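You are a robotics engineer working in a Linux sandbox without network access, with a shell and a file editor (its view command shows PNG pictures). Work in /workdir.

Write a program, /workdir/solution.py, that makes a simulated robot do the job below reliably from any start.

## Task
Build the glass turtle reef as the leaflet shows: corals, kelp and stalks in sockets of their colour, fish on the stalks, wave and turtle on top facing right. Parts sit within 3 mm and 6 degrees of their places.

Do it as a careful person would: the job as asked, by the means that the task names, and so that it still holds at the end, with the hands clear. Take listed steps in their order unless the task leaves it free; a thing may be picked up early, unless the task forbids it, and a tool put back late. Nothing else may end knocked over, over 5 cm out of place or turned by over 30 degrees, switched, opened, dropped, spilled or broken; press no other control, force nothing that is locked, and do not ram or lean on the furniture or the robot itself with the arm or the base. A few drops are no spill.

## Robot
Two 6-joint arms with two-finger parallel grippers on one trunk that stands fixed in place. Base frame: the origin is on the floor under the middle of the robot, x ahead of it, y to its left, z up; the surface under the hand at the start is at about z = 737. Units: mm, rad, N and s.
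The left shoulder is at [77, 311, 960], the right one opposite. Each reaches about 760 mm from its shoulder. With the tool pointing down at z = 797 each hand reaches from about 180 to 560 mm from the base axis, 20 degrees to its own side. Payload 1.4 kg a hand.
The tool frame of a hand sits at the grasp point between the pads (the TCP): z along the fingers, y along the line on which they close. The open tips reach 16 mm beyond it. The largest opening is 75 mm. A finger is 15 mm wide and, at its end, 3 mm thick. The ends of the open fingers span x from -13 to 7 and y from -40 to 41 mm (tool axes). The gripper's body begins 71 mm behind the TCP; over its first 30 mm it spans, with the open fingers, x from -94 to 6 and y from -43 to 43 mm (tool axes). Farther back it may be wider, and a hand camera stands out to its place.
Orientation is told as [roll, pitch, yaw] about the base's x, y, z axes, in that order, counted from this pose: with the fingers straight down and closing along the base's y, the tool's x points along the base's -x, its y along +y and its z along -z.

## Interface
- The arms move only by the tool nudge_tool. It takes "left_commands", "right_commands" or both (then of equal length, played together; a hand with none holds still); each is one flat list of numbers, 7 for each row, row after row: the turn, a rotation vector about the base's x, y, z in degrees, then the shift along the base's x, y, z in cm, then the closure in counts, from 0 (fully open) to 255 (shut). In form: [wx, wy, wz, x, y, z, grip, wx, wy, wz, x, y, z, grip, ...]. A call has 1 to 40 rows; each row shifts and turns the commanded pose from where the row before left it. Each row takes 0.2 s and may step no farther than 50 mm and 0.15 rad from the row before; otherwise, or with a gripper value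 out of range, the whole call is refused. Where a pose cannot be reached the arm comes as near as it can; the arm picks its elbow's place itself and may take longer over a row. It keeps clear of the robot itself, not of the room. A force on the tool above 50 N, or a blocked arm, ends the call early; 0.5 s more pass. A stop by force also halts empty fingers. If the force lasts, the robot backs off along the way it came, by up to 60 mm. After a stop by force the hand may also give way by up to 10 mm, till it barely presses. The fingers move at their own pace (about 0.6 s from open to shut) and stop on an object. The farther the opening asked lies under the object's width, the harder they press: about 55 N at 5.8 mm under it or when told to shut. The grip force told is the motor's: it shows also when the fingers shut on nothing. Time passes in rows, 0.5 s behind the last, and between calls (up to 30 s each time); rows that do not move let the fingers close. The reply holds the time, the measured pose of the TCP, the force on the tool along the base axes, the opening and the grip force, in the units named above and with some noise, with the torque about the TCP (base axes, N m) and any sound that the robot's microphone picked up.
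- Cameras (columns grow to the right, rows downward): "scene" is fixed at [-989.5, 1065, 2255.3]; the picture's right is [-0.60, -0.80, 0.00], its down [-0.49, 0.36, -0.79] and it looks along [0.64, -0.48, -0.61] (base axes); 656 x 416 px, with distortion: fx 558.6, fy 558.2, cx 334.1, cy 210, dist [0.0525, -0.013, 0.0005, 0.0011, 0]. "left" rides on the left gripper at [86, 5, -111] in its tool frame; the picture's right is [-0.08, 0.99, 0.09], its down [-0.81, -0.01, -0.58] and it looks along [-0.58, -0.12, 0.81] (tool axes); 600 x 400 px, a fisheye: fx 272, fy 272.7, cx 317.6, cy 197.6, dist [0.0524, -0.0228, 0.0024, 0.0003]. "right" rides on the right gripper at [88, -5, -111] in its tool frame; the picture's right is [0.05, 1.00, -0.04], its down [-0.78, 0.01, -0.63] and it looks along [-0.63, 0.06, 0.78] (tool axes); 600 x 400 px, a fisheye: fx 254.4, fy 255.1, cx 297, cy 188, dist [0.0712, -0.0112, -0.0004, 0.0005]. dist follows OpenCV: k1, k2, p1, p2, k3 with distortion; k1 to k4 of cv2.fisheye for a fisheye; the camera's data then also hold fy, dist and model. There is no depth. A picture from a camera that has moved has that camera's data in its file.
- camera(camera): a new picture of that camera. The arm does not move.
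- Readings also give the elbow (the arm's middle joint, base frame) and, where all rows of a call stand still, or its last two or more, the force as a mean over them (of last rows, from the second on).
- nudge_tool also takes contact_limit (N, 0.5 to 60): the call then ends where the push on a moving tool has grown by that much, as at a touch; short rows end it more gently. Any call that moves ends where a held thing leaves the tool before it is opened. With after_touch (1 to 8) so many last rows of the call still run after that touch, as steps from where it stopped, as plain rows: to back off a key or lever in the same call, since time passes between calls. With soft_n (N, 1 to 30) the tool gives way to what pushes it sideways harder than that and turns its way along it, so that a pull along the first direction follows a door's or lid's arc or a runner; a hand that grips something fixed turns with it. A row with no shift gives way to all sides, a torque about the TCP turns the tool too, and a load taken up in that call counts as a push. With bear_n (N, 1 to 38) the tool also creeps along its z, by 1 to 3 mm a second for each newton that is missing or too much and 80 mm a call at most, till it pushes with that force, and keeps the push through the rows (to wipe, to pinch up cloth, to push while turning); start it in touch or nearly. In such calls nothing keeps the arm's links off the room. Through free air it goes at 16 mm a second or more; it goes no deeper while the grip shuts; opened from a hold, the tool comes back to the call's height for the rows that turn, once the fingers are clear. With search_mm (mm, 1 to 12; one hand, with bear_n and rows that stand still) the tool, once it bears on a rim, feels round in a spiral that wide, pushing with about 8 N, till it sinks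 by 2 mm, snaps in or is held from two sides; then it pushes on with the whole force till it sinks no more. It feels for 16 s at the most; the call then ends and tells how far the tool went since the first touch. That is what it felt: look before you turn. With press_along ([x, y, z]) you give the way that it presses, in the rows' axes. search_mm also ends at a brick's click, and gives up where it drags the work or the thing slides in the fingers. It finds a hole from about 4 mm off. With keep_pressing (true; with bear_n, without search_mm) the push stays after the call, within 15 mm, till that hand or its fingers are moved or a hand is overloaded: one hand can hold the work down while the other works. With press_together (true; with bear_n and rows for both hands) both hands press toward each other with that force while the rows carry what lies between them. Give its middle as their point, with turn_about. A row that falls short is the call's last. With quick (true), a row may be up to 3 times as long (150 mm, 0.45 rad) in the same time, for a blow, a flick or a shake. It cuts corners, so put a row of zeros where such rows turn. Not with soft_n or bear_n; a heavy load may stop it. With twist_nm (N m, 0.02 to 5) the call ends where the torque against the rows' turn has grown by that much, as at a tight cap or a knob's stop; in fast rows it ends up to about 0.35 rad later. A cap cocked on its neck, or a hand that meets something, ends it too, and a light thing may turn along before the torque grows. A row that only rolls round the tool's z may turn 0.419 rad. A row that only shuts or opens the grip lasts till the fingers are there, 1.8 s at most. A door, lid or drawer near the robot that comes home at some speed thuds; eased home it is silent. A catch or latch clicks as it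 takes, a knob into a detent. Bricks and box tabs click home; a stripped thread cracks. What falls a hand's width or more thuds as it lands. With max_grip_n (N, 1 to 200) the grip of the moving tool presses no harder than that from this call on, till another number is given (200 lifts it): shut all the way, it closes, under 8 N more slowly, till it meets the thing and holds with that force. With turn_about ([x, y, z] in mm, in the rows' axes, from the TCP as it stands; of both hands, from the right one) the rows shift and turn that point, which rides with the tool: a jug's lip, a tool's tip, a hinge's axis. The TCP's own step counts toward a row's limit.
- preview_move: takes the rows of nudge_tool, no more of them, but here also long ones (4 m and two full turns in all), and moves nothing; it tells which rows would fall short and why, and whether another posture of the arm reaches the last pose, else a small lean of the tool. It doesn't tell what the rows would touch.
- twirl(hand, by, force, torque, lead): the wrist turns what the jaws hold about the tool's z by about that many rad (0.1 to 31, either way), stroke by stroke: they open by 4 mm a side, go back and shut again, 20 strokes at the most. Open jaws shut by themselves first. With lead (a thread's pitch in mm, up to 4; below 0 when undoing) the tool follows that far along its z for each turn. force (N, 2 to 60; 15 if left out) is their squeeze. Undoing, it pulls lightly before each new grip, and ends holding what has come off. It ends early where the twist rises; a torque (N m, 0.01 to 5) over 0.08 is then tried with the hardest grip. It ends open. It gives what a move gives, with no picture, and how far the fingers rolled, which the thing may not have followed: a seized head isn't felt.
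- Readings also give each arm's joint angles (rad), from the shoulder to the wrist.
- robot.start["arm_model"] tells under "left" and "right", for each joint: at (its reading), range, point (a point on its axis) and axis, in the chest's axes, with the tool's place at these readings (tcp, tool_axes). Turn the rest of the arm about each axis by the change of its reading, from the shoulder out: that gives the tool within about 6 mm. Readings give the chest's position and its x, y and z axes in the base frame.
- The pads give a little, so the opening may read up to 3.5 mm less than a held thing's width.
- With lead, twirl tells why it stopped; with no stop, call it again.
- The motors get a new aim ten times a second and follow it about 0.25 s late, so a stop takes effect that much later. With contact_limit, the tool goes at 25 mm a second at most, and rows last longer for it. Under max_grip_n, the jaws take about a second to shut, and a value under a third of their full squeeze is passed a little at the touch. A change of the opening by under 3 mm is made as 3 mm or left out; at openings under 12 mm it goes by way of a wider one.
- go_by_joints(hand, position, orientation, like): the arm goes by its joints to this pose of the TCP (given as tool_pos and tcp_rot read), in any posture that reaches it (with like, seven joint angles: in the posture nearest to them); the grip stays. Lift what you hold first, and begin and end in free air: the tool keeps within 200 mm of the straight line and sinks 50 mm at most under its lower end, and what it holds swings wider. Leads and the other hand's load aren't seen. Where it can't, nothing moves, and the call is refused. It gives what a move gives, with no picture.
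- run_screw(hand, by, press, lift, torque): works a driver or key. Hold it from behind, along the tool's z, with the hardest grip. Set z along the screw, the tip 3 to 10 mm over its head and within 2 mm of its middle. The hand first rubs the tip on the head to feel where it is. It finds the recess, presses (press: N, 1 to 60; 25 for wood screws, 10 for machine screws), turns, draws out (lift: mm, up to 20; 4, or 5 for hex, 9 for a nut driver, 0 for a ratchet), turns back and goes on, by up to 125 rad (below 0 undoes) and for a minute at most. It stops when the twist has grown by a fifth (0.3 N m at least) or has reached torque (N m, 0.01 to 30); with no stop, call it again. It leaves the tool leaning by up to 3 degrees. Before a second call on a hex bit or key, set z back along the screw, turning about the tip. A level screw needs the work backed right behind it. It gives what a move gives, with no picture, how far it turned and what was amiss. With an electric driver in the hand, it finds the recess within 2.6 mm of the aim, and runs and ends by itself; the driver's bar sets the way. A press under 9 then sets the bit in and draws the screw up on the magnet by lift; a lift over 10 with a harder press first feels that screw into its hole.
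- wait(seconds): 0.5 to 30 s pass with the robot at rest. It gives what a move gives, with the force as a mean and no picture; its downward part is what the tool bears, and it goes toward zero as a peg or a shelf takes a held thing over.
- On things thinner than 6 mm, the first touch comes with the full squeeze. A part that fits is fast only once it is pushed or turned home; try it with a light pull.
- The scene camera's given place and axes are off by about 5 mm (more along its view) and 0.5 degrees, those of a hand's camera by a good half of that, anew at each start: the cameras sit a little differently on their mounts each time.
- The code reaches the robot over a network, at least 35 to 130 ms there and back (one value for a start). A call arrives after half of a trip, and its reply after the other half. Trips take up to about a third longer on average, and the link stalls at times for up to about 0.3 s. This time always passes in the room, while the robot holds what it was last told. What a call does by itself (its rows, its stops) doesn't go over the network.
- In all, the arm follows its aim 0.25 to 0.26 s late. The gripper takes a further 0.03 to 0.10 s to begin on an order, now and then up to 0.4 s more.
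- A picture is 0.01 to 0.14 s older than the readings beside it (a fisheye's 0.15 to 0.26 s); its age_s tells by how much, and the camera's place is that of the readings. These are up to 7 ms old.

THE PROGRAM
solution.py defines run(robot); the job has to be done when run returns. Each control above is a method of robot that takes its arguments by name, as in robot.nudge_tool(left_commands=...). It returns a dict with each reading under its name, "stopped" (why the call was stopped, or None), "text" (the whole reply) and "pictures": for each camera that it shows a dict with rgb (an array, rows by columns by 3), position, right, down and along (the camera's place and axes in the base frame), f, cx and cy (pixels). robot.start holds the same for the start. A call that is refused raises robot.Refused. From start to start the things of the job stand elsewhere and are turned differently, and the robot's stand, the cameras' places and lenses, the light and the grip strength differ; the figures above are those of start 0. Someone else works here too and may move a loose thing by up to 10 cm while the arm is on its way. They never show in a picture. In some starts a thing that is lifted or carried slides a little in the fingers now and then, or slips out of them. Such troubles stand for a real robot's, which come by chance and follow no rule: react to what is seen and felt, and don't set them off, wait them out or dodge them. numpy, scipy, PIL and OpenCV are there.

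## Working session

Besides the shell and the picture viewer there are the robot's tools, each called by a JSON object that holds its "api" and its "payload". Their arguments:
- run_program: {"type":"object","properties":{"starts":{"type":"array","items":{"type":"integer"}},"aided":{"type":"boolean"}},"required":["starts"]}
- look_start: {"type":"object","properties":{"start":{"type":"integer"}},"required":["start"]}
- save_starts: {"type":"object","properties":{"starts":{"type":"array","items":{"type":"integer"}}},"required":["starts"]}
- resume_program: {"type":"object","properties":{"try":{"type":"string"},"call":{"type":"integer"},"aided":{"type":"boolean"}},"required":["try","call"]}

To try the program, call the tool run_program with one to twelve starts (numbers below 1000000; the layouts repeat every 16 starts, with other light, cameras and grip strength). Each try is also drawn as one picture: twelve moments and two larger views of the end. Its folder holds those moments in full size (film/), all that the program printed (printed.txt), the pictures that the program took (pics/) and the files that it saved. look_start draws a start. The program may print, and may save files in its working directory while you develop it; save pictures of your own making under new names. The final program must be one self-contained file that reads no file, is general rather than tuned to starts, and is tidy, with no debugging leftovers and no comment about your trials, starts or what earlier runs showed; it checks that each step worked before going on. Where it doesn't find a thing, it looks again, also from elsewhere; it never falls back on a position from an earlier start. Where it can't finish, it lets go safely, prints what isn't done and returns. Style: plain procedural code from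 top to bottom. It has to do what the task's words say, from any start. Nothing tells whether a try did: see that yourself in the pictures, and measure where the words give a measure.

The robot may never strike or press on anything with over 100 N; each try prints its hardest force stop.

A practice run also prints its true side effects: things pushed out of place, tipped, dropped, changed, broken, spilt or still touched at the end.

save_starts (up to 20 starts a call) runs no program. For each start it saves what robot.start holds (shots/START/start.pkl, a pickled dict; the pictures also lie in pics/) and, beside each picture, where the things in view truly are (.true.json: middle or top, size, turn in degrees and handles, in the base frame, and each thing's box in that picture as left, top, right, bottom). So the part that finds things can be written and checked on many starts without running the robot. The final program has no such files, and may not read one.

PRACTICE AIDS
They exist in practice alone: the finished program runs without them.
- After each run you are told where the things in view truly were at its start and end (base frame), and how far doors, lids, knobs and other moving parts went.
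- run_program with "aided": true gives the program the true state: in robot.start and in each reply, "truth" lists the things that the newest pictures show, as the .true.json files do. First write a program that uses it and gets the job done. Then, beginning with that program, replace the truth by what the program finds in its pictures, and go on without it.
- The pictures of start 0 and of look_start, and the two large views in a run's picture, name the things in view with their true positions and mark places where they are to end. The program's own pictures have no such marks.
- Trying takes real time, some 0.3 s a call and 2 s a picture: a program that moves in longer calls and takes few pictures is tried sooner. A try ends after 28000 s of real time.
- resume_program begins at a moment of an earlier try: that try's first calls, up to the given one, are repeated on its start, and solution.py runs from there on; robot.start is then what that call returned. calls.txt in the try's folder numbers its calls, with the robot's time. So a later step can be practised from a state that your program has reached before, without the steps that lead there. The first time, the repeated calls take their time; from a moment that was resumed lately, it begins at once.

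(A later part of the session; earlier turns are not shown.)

```bash
cd /workdir && cat src/e_find.py
```

```text
# ---------------------------------------------------------------- finding the parts
# A thing is a dict: its kind, its pose on the board (None while that is not known) and whether it is built in.

LEAST_SHARE = 0.25


def ramp(value, width):
    return np.clip(0.5 + value / width, 0, 1)


def balance(view):
    """Takes the light's strength and the camera's colour cast out of a picture, by the surfaces that it has shown."""
    history, free, light = ARM[view["hand"]]["colours"], free_sight(view), [1.0]
    for name, xs, ys, z in (("mat", range(-175, -85, 12), range(0, 281, 16), 0),
                            ("sand", range(-20, 31, 5), (50, 60, 70), BASE_TOP),
                            ("wood", (-45, -33, -21, 21, 33, 45), range(160, 275, 12), RACK_TOP)):
        spots = np.array([(x, y * side, z) for x in xs for y in ys for side in (-1, 1)]) * size()
        pixels = project(view, apply(inverse(view["camera"]), spots))
        pixels = pixels[sample(free, pixels) > 0.99]
        if len(pixels) > 25 and view["located"]:
            history[name].append(np.median(sample(view["image"], pixels), 0) + 0.1)
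            light.append(history[name][-1].sum() / np.median(history[name], 0).sum())
    seen = {}
    for name in history:
        colours = np.array(history[name] or [COLOURS[name]])
        seen[name] = np.median(colours / colours[:, 1:2], 0) * np.median(colours[:, 1])
    gain = np.divide(COLOURS["mat"], seen["mat"])
    gain *= np.sqrt(sum(COLOURS["sand"]) / (gain @ seen["sand"])) / np.clip(np.median(light), 0.7, 1.4)
    red, green, blue = gain * seen["wood"]
    tint = WOOD_HUE / 60 - (green - blue) / max(red - blue, 20)
    view["image"] = np.maximum(view["image"] @ np.float32(gain[:, None] * [[1, tint, 0], [0, 1, 0], [0, -tint, 1]]), 0)


def hue_gap(a, b):
    return (a - b + 180) % 360 - 180


def blueness(image):
    return np.log(image + 12) @ np.float32((-1, 0.3, 0.7))


def likeness(image, colour):
    """How well, from 0 to 1, pixels have a part's colour."""
    hue, saturation, value = np.moveaxis(cv2.cvtColor(image, cv2.COLOR_RGB2HSV), -1, 0)
    if colour == "white":
        return ramp(0.33 - saturation, 0.06) * ramp(value - 55, 20)
    if colour == "glass":
        return ramp(blueness(image) - 0.065, 0.07) * ramp(42 - abs(hue - 212), 12)
    middle, usual, half, least = JOB["hues"][colour]
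    unlike_wood = abs(hue_gap(hue, WOOD_HUE)) + 60 * np.maximum(saturation - 0.65, 0)
    margin = np.minimum(half, unlike_wood) - abs(hue_gap(hue, middle))
    return ramp(margin, 4) * ramp(saturation - least * usual, 0.15) * ramp(saturation * value - 18, 12)


def shade_at(views, spot):
    """The hue and the saturation that the pictures show at a spot."""
    shades = [np.float32([COLOURS["wood"]])]
    for view in views:
        pixels = project(view, apply(inverse(view["camera"]), spot * size() + 2.5 * BALL))
        shades.append(sample(view["image"], pixels)[sample(view["sight"], pixels) > 0])
    hue, saturation, _ = cv2.cvtColor(np.vstack(shades)[None], cv2.COLOR_RGB2HSV)[0].T
    return np.median(hue_gap(hue, 0)), np.median(saturation)


def learn_colours(views):
    """The warm colours lie close to the wood's and differ from kit to kit: takes them from the parts themselves."""
    for colour, spots in (("pink", RACK_ENTRIES + 5 * EZ), ("orange", RACK_ENTRIES + 4 * EZ),
                          ("yellow", RACK_ENTRIES + 15 * EZ), ("red", FISH_STANDS + 15 * EZ)):
        seen = np.array([shade_at(views, spot) for spot in spots])
        gain = (np.minimum(np.linalg.norm((seen - (WOOD_HUE, 0.52)) / (3, 0.1), axis=1), 3)
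                - np.linalg.norm((seen - HUES[colour][:2]) / (HUES[colour][2] / 2, 0.15), axis=1))
        if gain.max() > 0:
            JOB["hues"][colour] = (*seen[(gain > 0) & (gain >= np.sort(gain)[-2])].mean(0), *HUES[colour][2:])
    note("hues", {colour: (round(h), round(s, 2)) for colour, (h, s, _, _) in JOB["hues"].items()})  # DEV


def hulls_of(thing, place=None):
    return [apply(thing["pose"] if place is None else place, piece["hull"] * size()) for piece in SHAPES[thing["kind"]]]


def known_things(but=None):
    return [thing for thing in JOB["things"] if thing["pose"] is not None and thing is not but]


def free_sight(view, thing=None, place=None):
    """The pixels in which neither a hand nor another part hides a thing at this place, or the board."""
    back, other = inverse(view["camera"]), view["other"]
    hulls = [apply(back @ other["tool"], hull) for hull in hand_hulls(other["gap"]) + WRIST_HULLS]
    behind = np.linalg.norm(middle_of(thing, back @ place)) if thing else np.inf
    for near in known_things(thing):
        if np.linalg.norm(apply(back, middle_of(near))) < behind or thing and colour_of(near) == colour_of(thing):
            hulls += hulls_of(near, back @ near["pose"])
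    if thing:
        hulls += [apply(back, (drum((11, BASE_TOP)) + np.r_[socket, 0]) * size())
                  for socket, colour in zip(SOCKETS, RINGS) if colour == colour_of(thing)]
    hidden = cv2.dilate(paint(np.zeros_like(view["sight"]), view, hulls), np.ones((3, 3)))
    return (view["sight"] * (1 - hidden)).astype(np.float32)


def colour_of(thing):
    return SHAPES[thing["kind"]][0]["colour"]


def middle_of(thing, place=None):
    return apply(thing["pose"] if place is None else place, CORES[thing["kind"]].mean(0) * size())


def outline(view, thing, place):
    """Points of a thing that lie on its rim in this picture, with the rim's normals and the points' weights."""
    local, rows = inverse(view["camera"]) @ place, []
    for piece in SHAPES[thing["kind"]]:
        pixels = project(view, apply(local, piece["hull"] * size())).astype(np.float32)
        ring = cv2.convexHull(pixels, returnPoints=False)[:, 0]
        ring = np.r_[ring, ring[0]]
        sides = np.diff(pixels[ring], axis=0)
        way = np.r_[0, np.linalg.norm(sides, axis=1).cumsum()]
        spots = np.arange(0.7, way[-1], 2.0)
        points = np.column_stack([np.interp(spots, way, c) for c in piece["hull"][ring].T * size()])
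        normals = unit(sides)[np.searchsorted(way, spots) - 1, ::-1] * (1, -1)
        rows.append(np.c_[points, normals, np.full(len(spots), piece["weight"])])
    rows = np.vstack(rows)
    body = paint(np.zeros(view["sight"].shape, np.float32), view, hulls_of(thing, local))
    rim = sample(body, project(view, apply(local, rows[:, :3])) + 2 * rows[:, 3:5]) < 0.3
    return rows[rim & (rows[:, 5] > 0)]


def creases(view, place):
    """The same for the edges of the wave's saddle that face the camera."""
    local, points = inverse(view["camera"]) @ place, CREASES[:, :3] * size()
    toward = unit(inverse(local)[:3, 3] - points)
    along = unit(project(view, apply(local, points + 0.1 * CREASES[:, 3:6])) - project(view, apply(local, points)))
    facing = np.maximum((toward * CREASES[:, 6:9]).sum(1), (toward * CREASES[:, 9:]).sum(1)) > 0.2
    return np.c_[points, along[:, ::-1] * (1, -1), np.ones(len(points))][facing]


def find_edges(view, rows, colour, place, free, reach):
    """Those of these points that show, each with the pixel where its edge is seen, and the weight of all in sight."""
    pixels, normals = project(view, apply(inverse(view["camera"]) @ place, rows[:, :3])), rows[:, 3:5]
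    steps = np.arange(-reach - 2, reach + 2.01, 0.5)
    grid = pixels[:, None] + normals[:, None] * steps[:, None]
    visible = sample(free, grid) > 0.99
    expected = visible[:, len(steps) // 2]
    if not expected.any():
        return np.zeros((0, 8)), 0
    profile = sum(sample(view["image"], grid + normals[:, None, ::-1] * (k, -k)) for k in (-1, 0, 1)) / 3
    inside = likeness(profile, colour)
    deeper = ndimage.maximum_filter1d(inside, 5, axis=1)
    good = (inside[:, :-8] + inside[:, 8:] if colour == "white" else deeper[:, :-8] - inside[:, 8:]) > 0.3
    if colour == "glass":
        slope = 150 * (blueness(profile[:, 2:-6]) - blueness(profile[:, 6:-2]))
    else:
        slope = np.linalg.norm(profile[:, 2:-6] - profile[:, 6:-2], axis=2)
    good &= visible[:, :-8] & visible[:, 8:]
    good &= slope >= ndimage.maximum_filter1d(slope, 3, axis=1, mode="constant", cval=1e9)
    score = good * slope * np.exp(-0.5 * (steps[4:-4] / (0.7 * reach)) ** 2)
    seen = pixels + normals * (steps[4] + 0.5 * peak(slope, score.argmax(1)))[:, None]
    return np.c_[rows, seen][expected & (score.max(1) > 4)], rows[expected, 5].sum()


def find_rim(view, thing, place, free, reach):
    found = [find_edges(view, outline(view, thing, place), colour_of(thing), place, free, reach)]
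    if thing["kind"] == "wave" and reach < 6:
        found.append(find_edges(view, creases(view, place), "white", place, free, reach))
    return np.vstack([rows for rows, _ in found]), sum(expected for _, expected in found)


def fit_thing(thing, guess, views, doubt, reaches=(7, 4, 3, 2)):
    """Lays a thing's outline on the pictures. Gives the pose, its covariance and the share of the rim that fits."""
    place, swell = guess, 0.0
    hold = np.linalg.inv(block_diag(doubt, 0.3 ** 2))
    frees = [free_sight(view, thing, guess) for view in views]
    for reach in reaches:
        rims = [find_rim(view, thing, place, free, reach) for view, free in zip(views, frees)]
        for _ in range(4):
            firmness, pull, fitting = hold.copy(), hold @ np.r_[difference(place, guess), swell], 0
            for view, (rows, _) in zip(views, rims):
                points = apply(place, rows[:, :3])
                miss, slope = edge_misses(view, view["camera"], points, rows[:, 6:], rows[:, 3:5])
                slopes, miss = np.c_[np.cross(points - place[:3, 3], slope), slope, np.ones(len(miss))], miss + swell
                weight = rows[:, 5] / (1 + (miss / (0.6 * reach)) ** 2) ** 2 / (0.5 * reach) ** 2
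                firmness += slopes.T @ (slopes * weight[:, None])
                pull += slopes.T @ (weight * miss)
                fitting += rows[abs(miss) < 1.3, 5].sum()
            step = -np.linalg.solve(firmness, pull)
            place, swell = nudged(place, step), swell + step[6]
    return place, np.linalg.inv(firmness)[:6, :6], fitting / (sum(expected for _, expected in rims) + 3)


def evidence(view, colour, free, blur):
    """A map that is 1 where a colour shows, -1 where it does not, and 0 where that is hidden, dark or blurred."""
    image = cv2.GaussianBlur(view["image"], (0, 0), 0.7)
    seen = likeness(image, colour)
    unseen = (1 - cv2.dilate(seen, np.ones((3, 3)))) * ramp(image.max(2) - 45, 20)
    return cv2.GaussianBlur((seen - unseen) * free, (0, 0), blur)


def support(views, maps, points):
    """What the pictures together say for these points having the colour; a no counts more, a far picture less."""
    total = 0
    for view, seen in zip(views, maps):
        local = apply(inverse(view["camera"]).astype(np.float32), points)
        value = sample(seen, project(view, local)) / np.maximum((local ** 2).sum(-1) / 330 ** 2, 1)
        total = total + np.where(value < 0, 1.5 * value, value)
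    return total


def presence(thing, views, poses):
    """For each pose, how well the pictures show the thing's colour in its place: 1 at best, 0 if they can't tell."""
    points = apply(poses, CORES[thing["kind"]] * size())
    frees = [free_sight(view, thing, poses[0]) for view in views]
    maps = [evidence(view, colour_of(thing), free, 1.0) for view, free in zip(views, frees)]
    bare = points[..., 2] > height_at(fixed_heights(), points) + 1
    return (support(views, maps, points) * bare).mean(1) / ((support(views, frees, points) * bare).mean(1) + 0.1)


def overlap(thing, views, maps, ground, place):
    """The area (mm2) of a thing's silhouettes that shows its colour, less the area that does not."""
    hulls, area = hulls_of(thing, place), 0
    for hull in hulls:
        hull[:, 2] = np.maximum(hull[:, 2], ground)
    for view, seen in zip(views, maps):
        back = inverse(view["camera"])
        mask = paint(np.zeros_like(view["sight"]), view, [apply(back, hull) for hull in hulls])
        area += cv2.mean(seen, mask)[0] * cv2.countNonZero(mask) * (apply(back, middle_of(thing)) ** 2).sum() / view["f"] ** 2
    return area


def refind(thing, views, doubt):
    """Fits a thing at its known pose, or farther off if its colour plainly shows there. Gives the pose and the share."""
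    place, _, share = fit_thing(thing, thing["pose"], views, doubt)
    if len(views) < 2:
        return place, share
    maps = [evidence(view, colour_of(thing), free_sight(view, thing, place), 0.7) for view in views]
    ground, hold = height_at(fixed_heights(), place[:3, 3]), np.linalg.inv(doubt)
    random, middle, scatter = np.random.default_rng(0), np.zeros(6), 5 * doubt
    for count in (150, 70, 50, 50):
        steps = random.multivariate_normal(middle, scatter, count, method="cholesky")
        costs = [10 * np.sqrt(step @ hold @ step) - overlap(thing, views, maps, ground, nudged(thing["pose"], step))
                 for step in steps]
        best = steps[np.argsort(costs)[:10]]
        middle, scatter = best[:5].mean(0), np.cov(best.T) + 0.1 * scatter
    other, _, its_share = fit_thing(thing, nudged(thing["pose"], middle), views, doubt, (4, 3, 2))
    gain = overlap(thing, views, maps, ground, other) - overlap(thing, views, maps, ground, place)
    return (other, its_share) if gain + 150 * (its_share - share) > 20 else (place, share)


def at_rest(thing, place):
    """A peg's pose with its foot down if it has two like ends, turned so that its y is level, and home in a hole."""
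    if thing["kind"] not in PEGS:
        return place
    foot, up = place[:3, 3], place[:3, 2]
    if thing["kind"] == "stalk" and up[2] < 0:
        foot, up = foot + up * STALK_LENGTH * size(), -up
    for hole in np.r_[RACK_ENTRIES, SOCKET_ENTRIES]:
        home = (hole - EZ * DEPTHS[thing["kind"]]) * size()
        if up[2] > 0.9 and np.linalg.norm(foot + 22 * (up - EZ) - home) < 4.5:
            return pose(None, home)
    level = unit(np.cross(EZ, up + 1e-6 * EX))
    return pose(np.c_[np.cross(level, up), level, up] if up[2] < 0.95 else turn(level * np.arccos(min(up[2], 1))), foot)


def in_hole(thing):
    foot = thing["pose"][:3, 3]
    return thing["pose"][2, 2] > 0.95 and foot[2] < height_at(fixed_heights(), foot) - 6


def confirm(thing, views):
    """Checks that a thing is still where it is believed to be, and corrects its pose.

    Gives the share of it that fits, or 0 if it is not there; it is then lost, unless a hand holds it.
    """
    before, held = thing["pose"], in_hole(thing)
    loose = [0.03, 0.03, 0.1, 0.3, 0.3, 1] if held else [0.03, 0.03, 0.1, 1.5, 1.5, 1]
    for last in (False, True):
        if thing["kind"] in PEGS and held and thing["kind"] != "stalk":
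            place, share = before, 0.5 + presence(thing, views, before[None])[0] / 2
        else:
            place, share = refind(thing, views, np.diag(loose) ** 2)
        note("CONFIRM", thing["kind"], len(views), "share %.2f" % share, difference(place, before) * [57, 57, 57, 1, 1, 1])  # DEV
        if share > LEAST_SHARE:
            thing["pose"] = place
            if thing["hand"]:
                thing["seat"] = inverse(tool_now(thing["hand"])) @ place
            return share
        if not last:
            views = views + look_at(other_hand(views[0]["hand"]), middle_of(thing), 150, views, thing, 0.6)
    if not thing["hand"]:
        lose(thing)
    return 0


def lose(thing):
    if thing["pose"] is not None:
        thing.update(spot=middle_of(thing), pose=None, hand=None, goal=None)


def lay_on(core, blob, axes):
    """From each of many turns, the nearest pose in which a part's core and a cloud of points cover each other."""
    poses = pose(axes, blob.mean(0) - axes @ core.mean(0))
    for _ in range(10):
        local = apply(inverse(poses).astype(np.float32), blob)
        squares = (local ** 2).sum(2)[..., None] - 2 * local @ core.T + (core ** 2).sum(1)
        a = np.concatenate([core[squares.argmin(2)], np.tile(core, (len(poses), 1, 1))], 1)
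        b = np.concatenate([np.tile(blob, (len(poses), 1, 1)), blob[squares.argmin(1)]], 1)
        u, _, v = np.linalg.svd((b - b.mean(1, keepdims=True)).swapaxes(1, 2) @ a)
        u[..., 2] *= np.linalg.det(u @ v)[:, None]
        poses = pose(u @ v, b.mean(1) - (u @ v @ a.mean(1)[..., None])[..., 0])
    return poses


def search_thing(thing, views):
    """Looks for a thing anywhere on the table, lying any way. Gives its pose, or None, and the share that fits."""
    thing["pose"], random = None, JOB["random"]
    core, colour = (CORES[thing["kind"]] * size()).astype(np.float32), colour_of(thing)
    centre = pose(None, core.mean(0))
    core = core - core.mean(0)
    radius = np.linalg.norm(core, axis=1).max()
    rings = [(drum((12.5, BASE_TOP)) + np.r_[place, 0]) * size() for place in SOCKETS]
    frees = [paint(free_sight(view), view, [apply(inverse(view["camera"]), ring) for ring in rings], 0) for view in views]
    maps = [evidence(view, colour, free, 0.6 + core.std() / 15) for view, free in zip(views, frees)]
    ground, pitch = fixed_heights(), 3.0 + radius // 45
    spots = np.moveaxis(np.mgrid[-320:125:pitch, -380:380:pitch, 3:1.7 * radius + 12:1.5 * pitch], 0, -1)
    floor = height_at(ground, spots)
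    spots[..., 2] += floor
    votes = np.maximum(support(views, maps, spots) - 1, 0) * (floor < 50)
    for _ in range(3):
        mass = ndimage.gaussian_filter(votes, 0.5 * core.std() / pitch, mode="constant")
        close = np.linalg.norm(spots - spots.reshape(-1, 3)[mass.argmax()], axis=-1) < 1.7 * radius
        if (votes[close] > 0).sum() < 5:
            break
        blob = random.choice(spots[close], 80, p=np.float64(votes[close]) / np.float64(votes[close]).sum())
        votes[close] = 0
        faces = Rotation.create_group("O").as_matrix()
        resting = pose(np.vstack([turn(EZ * yaw) @ faces for yaw in np.arange(6) * np.pi / 12]), blob.mean(0))
        corners = apply(resting, np.vstack(hulls_of(thing, inverse(centre))))
        resting[:, 2, 3] -= (corners[..., 2] - height_at(ground, corners)).min(1)
        poses = np.r_[resting, lay_on(core, blob, Rotation.random(150, random).as_matrix())]
        for keep, stride in ((len(poses), 0.1), (80, 0.06), (40, 0.03)):
            poses, scores = poses[:keep], np.full(keep, -np.inf)
            for k in range(int(170 / np.sqrt(keep))):
                steps = random.normal(size=(keep, 6)) * np.r_[0.4, 0.4, 1, np.array([2, 2, 0.7]) * core.std()]
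                tried = nudged(poses, (k > 0) * stride * steps)
                points = apply(tried.astype(np.float32), core)
                score = np.where(points[..., 2] > height_at(ground, points), support(views, maps, points), -2).mean(1)
                poses[score > scores], scores = tried[score > scores], np.maximum(score, scores)
            poses, scores = poses[np.argsort(-scores)], -np.sort(-scores)
        fits = []
        while len(poses) and len(fits) < 5 and scores[0] > -1:
            fits.append(fit_thing(thing, poses[0] @ inverse(centre), views, np.diag([0.3] * 3 + [10] * 3) ** 2,
                                  (9, 7, 5, 4, 3, 2)))
            unlike = (poses[:, :3, :3] * poses[0, :3, :3]).sum((1, 2)) < 2.8
            note("   guess %.1f %.2f" % (scores[0], fits[-1][2]), fits[-1][0][:3, 2])  # DEV
            poses, scores = poses[unlike], scores[unlike]
        place, _, share = max(fits, key=lambda fit: fit[2], default=(None, None, 0))
        note("search", thing["kind"], blob.mean(0), "share %.2f" % share, *([] if place is None else [place[:3, 3], "up", place[:3, 2], "x", place[:3, 0]]))  # DEV
        if share > LEAST_SHARE:
            return at_rest(thing, place), share
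    return None, 0


def find_pegs(views):
    """Tells which peg stands in which hole of the racks."""
    pegs = [thing for thing in JOB["things"] if thing["kind"] in PEGS and thing["pose"] is None]
    if not pegs:
        return
    frees, scores = [free_sight(view) for view in views], {}
    for peg in pegs:
        if peg["kind"] not in scores:
            points = apply(rack_poses(peg["kind"]), CORES[peg["kind"]] * size())
            points = points[:, points[0, :, 2] > RACK_TOP * size() + 1]
            maps = [evidence(view, colour_of(peg), free, 0.5) for view, free in zip(views, frees)]
            scores[peg["kind"]] = support(views, maps, points).mean(1) / (support(views, frees, points).mean(1) + 0.3)
    empty = [all(np.linalg.norm(thing["pose"][:2, 3] - hole * size()) > 8 for thing in known_things()) for hole in RACK_HOLES]
    gains = np.array([np.maximum(scores[peg["kind"]] + 0.3, 0) * empty for peg in pegs])
    for k, hole in zip(*linear_sum_assignment(gains, maximize=True)):
        note("peg", pegs[k]["kind"], hole, "%.2f" % scores[pegs[k]["kind"]][hole])  # DEV
        if gains[k, hole] > 0:
            pegs[k]["pose"] = rack_poses(pegs[k]["kind"])[hole]
```

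```bash
cd /workdir && cat src/g_plan.py src/h_survey.py
```

```text
# ---------------------------------------------------------------- keeping clear
# Everything that is in the way goes into a map of heights over the board, one cell a millimetre.

MAP_CORNER = np.array([-460, -640])
MAP_CELLS = (800, 1280)
MARGINS = (1, 2, 4, 7, 12)
ARM_GAP = 25


def stamp(heights, hull):
    """Raises the map to the top of a convex body."""
    low = np.clip(np.floor(hull[:, :2].min(0)).astype(int) - MAP_CORNER, 0, MAP_CELLS)
    high = np.clip(np.ceil(hull[:, :2].max(0)).astype(int) - MAP_CORNER + 1, 0, MAP_CELLS)
    faces = ConvexHull(np.r_[hull, hull - 100 * EZ], qhull_options="QJ").equations
    faces = faces[faces[:, 2] > -1e-3].astype(np.float32)
    cells = np.moveaxis(np.mgrid[low[0]:high[0], low[1]:high[1]], 0, -1).astype(np.float32) + np.float32(MAP_CORNER)
    top = ((0.3 - cells @ faces[:, :2].T - faces[:, 3]) / np.maximum(faces[:, 2], 1e-5)).min(-1)
    window = heights[low[0]:high[0], low[1]:high[1]]
    np.maximum(window, top, out=window)


@lru_cache(4)
def heights_for(board):
    heights = np.empty(MAP_CELLS, np.float32)
    ahead = np.arange(MAP_CELLS[0])[:, None] + MAP_CORNER[0] - LEAFLET_FOOT * board[4]
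    heights[:] = TABLE_TOP + np.clip(ahead * np.tan(np.radians(60)), 0, LEAFLET_HEIGHT)
    for hull in FIXTURES:
        stamp(heights, hull * board[4])
    for hull in [PLATFORM] + [drum((60, 50)) + foot for foot in ARM_FOOT.values()]:
        stamp(heights, apply(board_from_base(None, np.array(board)), hull))
    return heights


def fixed_heights():
    """The table, the leaflet, the board and the robot's own platform."""
    grain = np.array([3, 20, 3, 0.01, 0.004])
    return heights_for(tuple(np.round(JOB["fit"][:5] / grain) * grain)).copy()


def height_at(heights, points):
    cells = (points[..., :2] - (MAP_CORNER - 0.5).astype(np.float32)).astype(np.int32)
    return heights[cells[..., 0].clip(0, MAP_CELLS[0] - 1), cells[..., 1].clip(0, MAP_CELLS[1] - 1)]


def obstacles(but=None):
    """Height maps of all that stands about, widened by each of the margins."""
    heights = fixed_heights()
    for thing in known_things(but):
        if not thing["hand"]:
            for hull in hulls_of(thing):
                stamp(heights, hull)
    for thing in JOB["things"]:
        if thing["pose"] is None:
            heights = np.maximum(heights, 125 if thing["kind"] == "wave" else 65)
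    return [cv2.dilate(heights, (np.hypot(*np.mgrid[-m:m + 1, -m:m + 1]) < m + 0.5).astype(np.uint8)) for m in MARGINS]


def skin(hull, pitch):
    """Points all over a convex body, about a pitch apart."""
    shares = np.mgrid[0:41, 0:41].reshape(2, -1).T / 40
    shares = np.c_[shares, 1 - shares.sum(1)][shares.sum(1) <= 1]
    points = np.vstack([shares @ hull[face] for face in ConvexHull(hull).simplices])
    points = points[np.argsort(-np.linalg.norm(points - hull.mean(0), axis=1))]
    return np.r_[hull, points[np.unique((points // pitch).astype(int) @ (1, 1000, 1000000), return_index=True)[1]]]


FINGER_SKIN = np.r_[skin(np.array(FINGER_HULLS[0], float), 3.5), skin(np.array(FINGER_HULLS[1], float), 8)]
BODY_SKIN = np.vstack([skin(hull, 10) for hull in (box_corners((-97, -50, -90), (11, 50, -46)), WRIST_HULLS[2])]
                      + [skin(hull, 20) for hull in WRIST_HULLS[:2]])
CAMERA_SWEEP = skin(box_corners((70, -20, -175), (102, 20, -130)), 12)
LINK_SKINS = {1: skin(block(40, 45, 100, 300), 40), 2: skin(box_corners((-95, -40, 0), (-25, 40, 280)), 35),
              3: skin(box_corners((-110, -36, 0), (30, 36, 110)), 25)}


def hand_skin(gap, load=None):
    """Points all over the hand, and over the load that it holds, in the tool's axes."""
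    finger = FINGER_SKIN + EY * gap / 2
    return np.vstack([finger, finger * (1, -1, 1), BODY_SKIN] + ([] if load is None else [load]))


def load_skin(hand):
    thing = ARM[hand]["held"]
    return thing and np.vstack([skin(hull, 6) for hull in hulls_of(thing, thing["seat"])])


def arm_skin(hand, q, points):
    """Points on the board that cover an arm at these joint readings, with these points of its tool."""
    links = [(board_from_base(hand) @ link).astype(np.float32) for link in arm_chain(hand, q + joint_errors(hand, q))]
    return np.concatenate([apply(links[k], cloud) for k, cloud in {6: points, **LINK_SKINS}.items()], -2)


def clearance(maps, points, above):
    """For each cloud of points, how many of the margins it keeps while it stays this far above everything."""
    level = np.zeros(len(points), int)
    for k, heights in enumerate(maps):
        still = level == k
        level[still] += (points[still, :, 2] - above > height_at(heights, points[still])).all(1)
    return level


def joints_now(hand):
    return arm_joints(hand, ARM[hand]["command"])[0]


def arm_tree(hand):
    return cKDTree(arm_skin(hand, joints_now(hand), hand_skin(opening(hand), load_skin(hand))[::3]))


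def apart(tree, points):
    """How far each cloud of points stays from the other arm."""
    return np.minimum(tree.query(points[:, ::7], distance_upper_bound=60)[0].min(1), 60)


def joint_path(hand, stops):
    """Joint readings from stop to stop, close enough together for a row each."""
    path = []
    for a, b in zip(stops, stops[1:]):
        tools = arm_chain(hand, np.linspace(a, b, 9))[-1]
        steps = inverse(tools[:-1]) @ tools[1:]
        rows = max(np.linalg.norm(steps[:, :3, 3], axis=1).max() / 24,
                   np.linalg.norm(turn_vector(steps[:, :3, :3]), axis=1).max() / 0.11)
        path += list(np.linspace(a, b, int(8 * rows) + 2)[1:])


def route(hand, goal, maps):
    """A way by the joints that keeps above the things and off the other arm, or None."""
    start, tree, random = joints_now(hand), arm_tree(other_hand(hand)), JOB["random"]
    points, best, least = hand_skin(opening(hand), load_skin(hand)), None, np.inf
    ends = clearance(maps, arm_skin(hand, np.array([start, goal]), points), 3)
    for k in range(90):
        vias = np.array([start, goal]) - np.array([0, 0.12, 0.04, 0, 0, 0]) * min(k, 3)
        if k > 3:
            vias += random.normal(size=(2, 6)) * (0.25, 0.25, 0.25, 0.4, 0.3, 0.3)
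        stops = np.r_[[start], np.clip(vias, JOINT_LOW + 0.02, JOINT_HIGH - 0.02), [goal]] if k else [start, goal]
        path = joint_path(hand, stops)
        cloud = arm_skin(hand, np.r_[path, (path + np.r_[[start], path[:-1]]) / 2], points)
        level = clearance(maps, cloud, 12)
        tight = level < 3
        cost = 0.1 * len(path) + ((len(maps) - level) ** 2).sum() / 10
        if (cost < least and (clearance(maps, cloud[tight], 2) >= min(3, *ends)).all()
                and apart(tree, cloud[1:len(path)]).min(initial=60) > ARM_GAP):
            best, least = path, cost
        if best is not None and (k >= 3 and least < 0.1 * len(best) + 6 or k >= 30 or least <= 0.1 * len(best)):
            break
    note("route", hand, k, "%.1f" % least, None if best is None else len(best), ends)  # DEV
    return best


def travel(hand, goal, rest=3, may_park=True):
    """Takes an arm to these joint readings; the other arm makes way if it has to. True if it got there."""
    maps = obstacles()
    there = arm_skin(hand, np.linspace(joints_now(hand), goal, 6)[1:], hand_skin(60, load_skin(hand)))
    if may_park and apart(arm_tree(other_hand(hand)), there).min() < 45:
        park(other_hand(hand))
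    path = route(hand, goal, maps)
    return path is not None and play(hand, arm_chain(hand, path)[-1], rest)


def park(hand):
    return travel(hand, np.array([0.7 if hand == "left" else -0.7, -0.2, 1.7, 1.1, 0, 0]), 0, False)


def viewpoints(hand, spot, distance, earlier, thing, slope):
    """Joint readings from which the hand's camera sees a spot well, from another side than the earlier views."""
    random, count, seat = JOB["random"], 40000, camera_seat(hand)
    toward = apply(inverse(board_from_base(hand)), spot) - ARM_FOOT[hand]
    q = random.uniform((-0.9, 0, 1.5, -0.1, -1.4, -1.95), (0.9, 0, 1.5, 2.2, 1.4, 1.95), (count, 6))
    q[:, 0] += np.arctan2(toward[1], toward[0])
    tools, sight = true_pose(hand, q), open_sight(hand, ARM[hand]["lens"])
    aims = random.choice(ARM[hand]["rays"][cv2.erode(sight, np.ones((101, 101)), borderValue=0) > 0], count)
    sights = (tools[:, :3, :3] @ seat[:3, :3] @ aims[..., None])[..., 0]
    ranges = distance * (1 + 1.8 * random.random(count) ** 2)
    tools[:, :3, 3] = spot - sights * ranges[:, None] - tools[:, :3, :3] @ seat[:3, 3]
    q, room = motor_joints(hand, tools)
    maps, tree, points = obstacles(), arm_tree(other_hand(hand)), hand_skin(opening(hand))
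    rough = apply(tools.astype(np.float32), points[::50])
    some = np.flatnonzero((room > 0.04) & (clearance(maps[-1:], rough, 15) > 0))
    some = some[apart(tree, rough[some]) > ARM_GAP + 8]
    pixels = project(ARM[hand]["lens"], apply(inverse(tools[some] @ seat), EDGES[::16, :3] * size()))
    cost = (3 * np.log(ranges[some]) + 1.5 * (np.arcsin(-sights[some, 2]) - slope) ** 2 + 0.7 * aims[some, 0] ** 2
            - 5 * np.minimum(sample(sight.astype(np.float32), pixels).mean(1), 0.3)
            + 0.06 * abs(q[some] - joints_now(hand)).sum(1))
    for view in earlier:
        cost += 2 * (sights[some] @ unit(spot - view["camera"][:3, 3])) ** 4
    screens = obstacles(thing)[1] if thing else fixed_heights()
    for few in np.array_split(some[np.argsort(cost)], len(some) // 60 + 1):
        lines = spot - sights[few, None] * np.arange(12, distance, 4)[:, None]
        few = few[(clearance([screens], lines, 1) > 0) & (tree.query(lines[:, 3:], distance_upper_bound=9)[0].min(1) > 9)]
        cloud = arm_skin(hand, q[few].reshape(-1, 6), points)
        yield from q[few[(clearance(maps[-1:], cloud, 15) > 0) & (apart(tree, cloud) > ARM_GAP + 8)][:1]]


def look_at(hand, spot, distance, earlier=(), thing=None, slope=0.9):
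    """A list with a picture of a spot by this hand, or an empty one if it can't get a view of it."""
    if ARM[hand]["held"]:
        return []
    for goal in islice(viewpoints(hand, np.asarray(spot, float), distance, earlier, thing, slope), 8):
        if travel(hand, goal, may_park=False):
            return [look(hand)]
    return []


def nearer_hand(spot):
    return HANDS[int(apply(inverse(board_from_base()), spot)[1] < 0)]


def rack_poses(kind):
    return pose(None, (RACK_ENTRIES - EZ * DEPTHS[kind]) * size())


# ---------------------------------------------------------------- the first look round


def find_board():
    """Raises both hands and looks from there until each has seen the board."""
    refit()
    for hand, side in zip(HANDS, (1, -1)):
        ARM[hand]["grip"] = counts(20)
        for _ in range(6):
            if joints_now(hand)[1] < -0.45:
                any(play(hand, [shifted(ARM[hand]["command"], (18, 0, rise))], 0) for rise in (30, 14, 5, 0))
        lookout = np.array([-0.3 * side, 0.15, 1.55, 1.1, 0, 0.1 * side])
        play(hand, arm_chain(hand, joint_path(hand, [joints_now(hand), lookout]))[-1], 3)
    views = {}
    for change in ((0, 0, 0, 0, 0, 0), (0.2, 0.1, -0.2, 0, 0, 0.3), (-0.15, -0.1, 0, 0.2, 0, -0.3)):
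        for hand, side in zip(HANDS, (1, -1)):
            if hand not in views or not views[hand]["located"]:
                goal = joints_now(hand) + np.array(change) * (side, 1, 1, 1, side, side)
                if any(change):
                    play(hand, arm_chain(hand, joint_path(hand, [joints_now(hand), goal]))[-1], 3)
                views[hand] = look(hand)
    return [view for view in views.values() if view["located"]]


def look_round(views):
    """Each hand looks at its rack and at the front of the mat from several sides."""
    for hand, side in zip(HANDS, (1, -1)):
        park(other_hand(hand))
        own = []
        for spot, gap in (((0, 200 * side, 20), 60), ((-40, 200 * side, 20), 25), ((0, 0, 20), 45),
                          ((-170, 80 + 40 * side, 20), 15), ((-170, 20 + 60 * side, 20), 35)):
            ARM[hand]["grip"] = counts(gap)
            own += look_at(hand, spot, 270, own[-1:])
        if own:
            seat_camera(hand, own)
        views += [view for view in own if view["located"]]
    for view in views:
        view["camera"] = pose(view["camera"][:3, :3], view["camera"][:3, 3] * size() / view["size"])
    return views


def find_on_stand(thing, views):
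    """The pose of a fish or the turtle if it sits on one of its stands, or None."""
    stands = dict(fish=FISH_STANDS, turtle=[TURTLE_STAND - EZ * DEPTHS["turtle"]]).get(thing["kind"], [])
    for home in (pose(turn(-EZ * np.pi / 2), stand * size()) for stand in stands):
        if all(np.linalg.norm((other["pose"] - home)[:3, 3]) > 15 for other in known_things()):
            place, _, share = fit_thing(thing, home, views, np.diag([0.01, 0.01, 0.3, 1, 1, 0.3]) ** 2)
            note("home", thing["kind"], "%.2f" % share, difference(place, home) * [57, 57, 57, 1, 1, 1])  # DEV
            if share > 0.5:
                return place
    return None


def find_things(views):
    """Looks for each missing part where the kit keeps it, and else all over the table."""
    find_pegs(views)
    for thing in JOB["things"][::-1]:
        if thing["pose"] is None:
            thing["pose"] = find_on_stand(thing, views)
        if thing["pose"] is None:
            thing.update(pose=search_thing(thing, views)[0], vague=True)


def inspect(thing):
    """Looks at a thing closely from three sides."""
    spot, views = middle_of(thing), []
    for hand in 3 * (nearer_hand(spot), other_hand(nearer_hand(spot))):
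        if len(views) < 3:
            views += look_at(hand, spot, 170 if thing["kind"] in ("wave", "turtle") else 130, views, thing)
    thing["vague"] = False
    share = confirm(thing, views) if views else 0
    if 0 < share < 0.75 and not in_hole(thing):
        known = thing["pose"]
        place, its_share = search_thing(thing, views)
        thing["pose"] = place if its_share > share + 0.08 else known
    if share:
        thing["pose"] = at_rest(thing, thing["pose"])


def find_lost():
    """Looks again for every thing whose place is not known: where it was last seen, then all round."""
    for attempt in range(4):
        lost = [thing for thing in JOB["things"] if thing["pose"] is None]
        if not lost:
            break
        views = []
        for hand in HANDS:
            if ARM[hand]["held"]:
                park(hand)
        if attempt == 0 and lost[0]["spot"] is not None:
            spot = np.r_[lost[0]["spot"][:2], 20]
            for hand in 2 * (nearer_hand(spot), other_hand(nearer_hand(spot))):
                views += look_at(hand, spot, 230, views, slope=1.1)
        find_things(views or look_round([]))
    return all(thing["pose"] is not None for thing in JOB["things"])
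```

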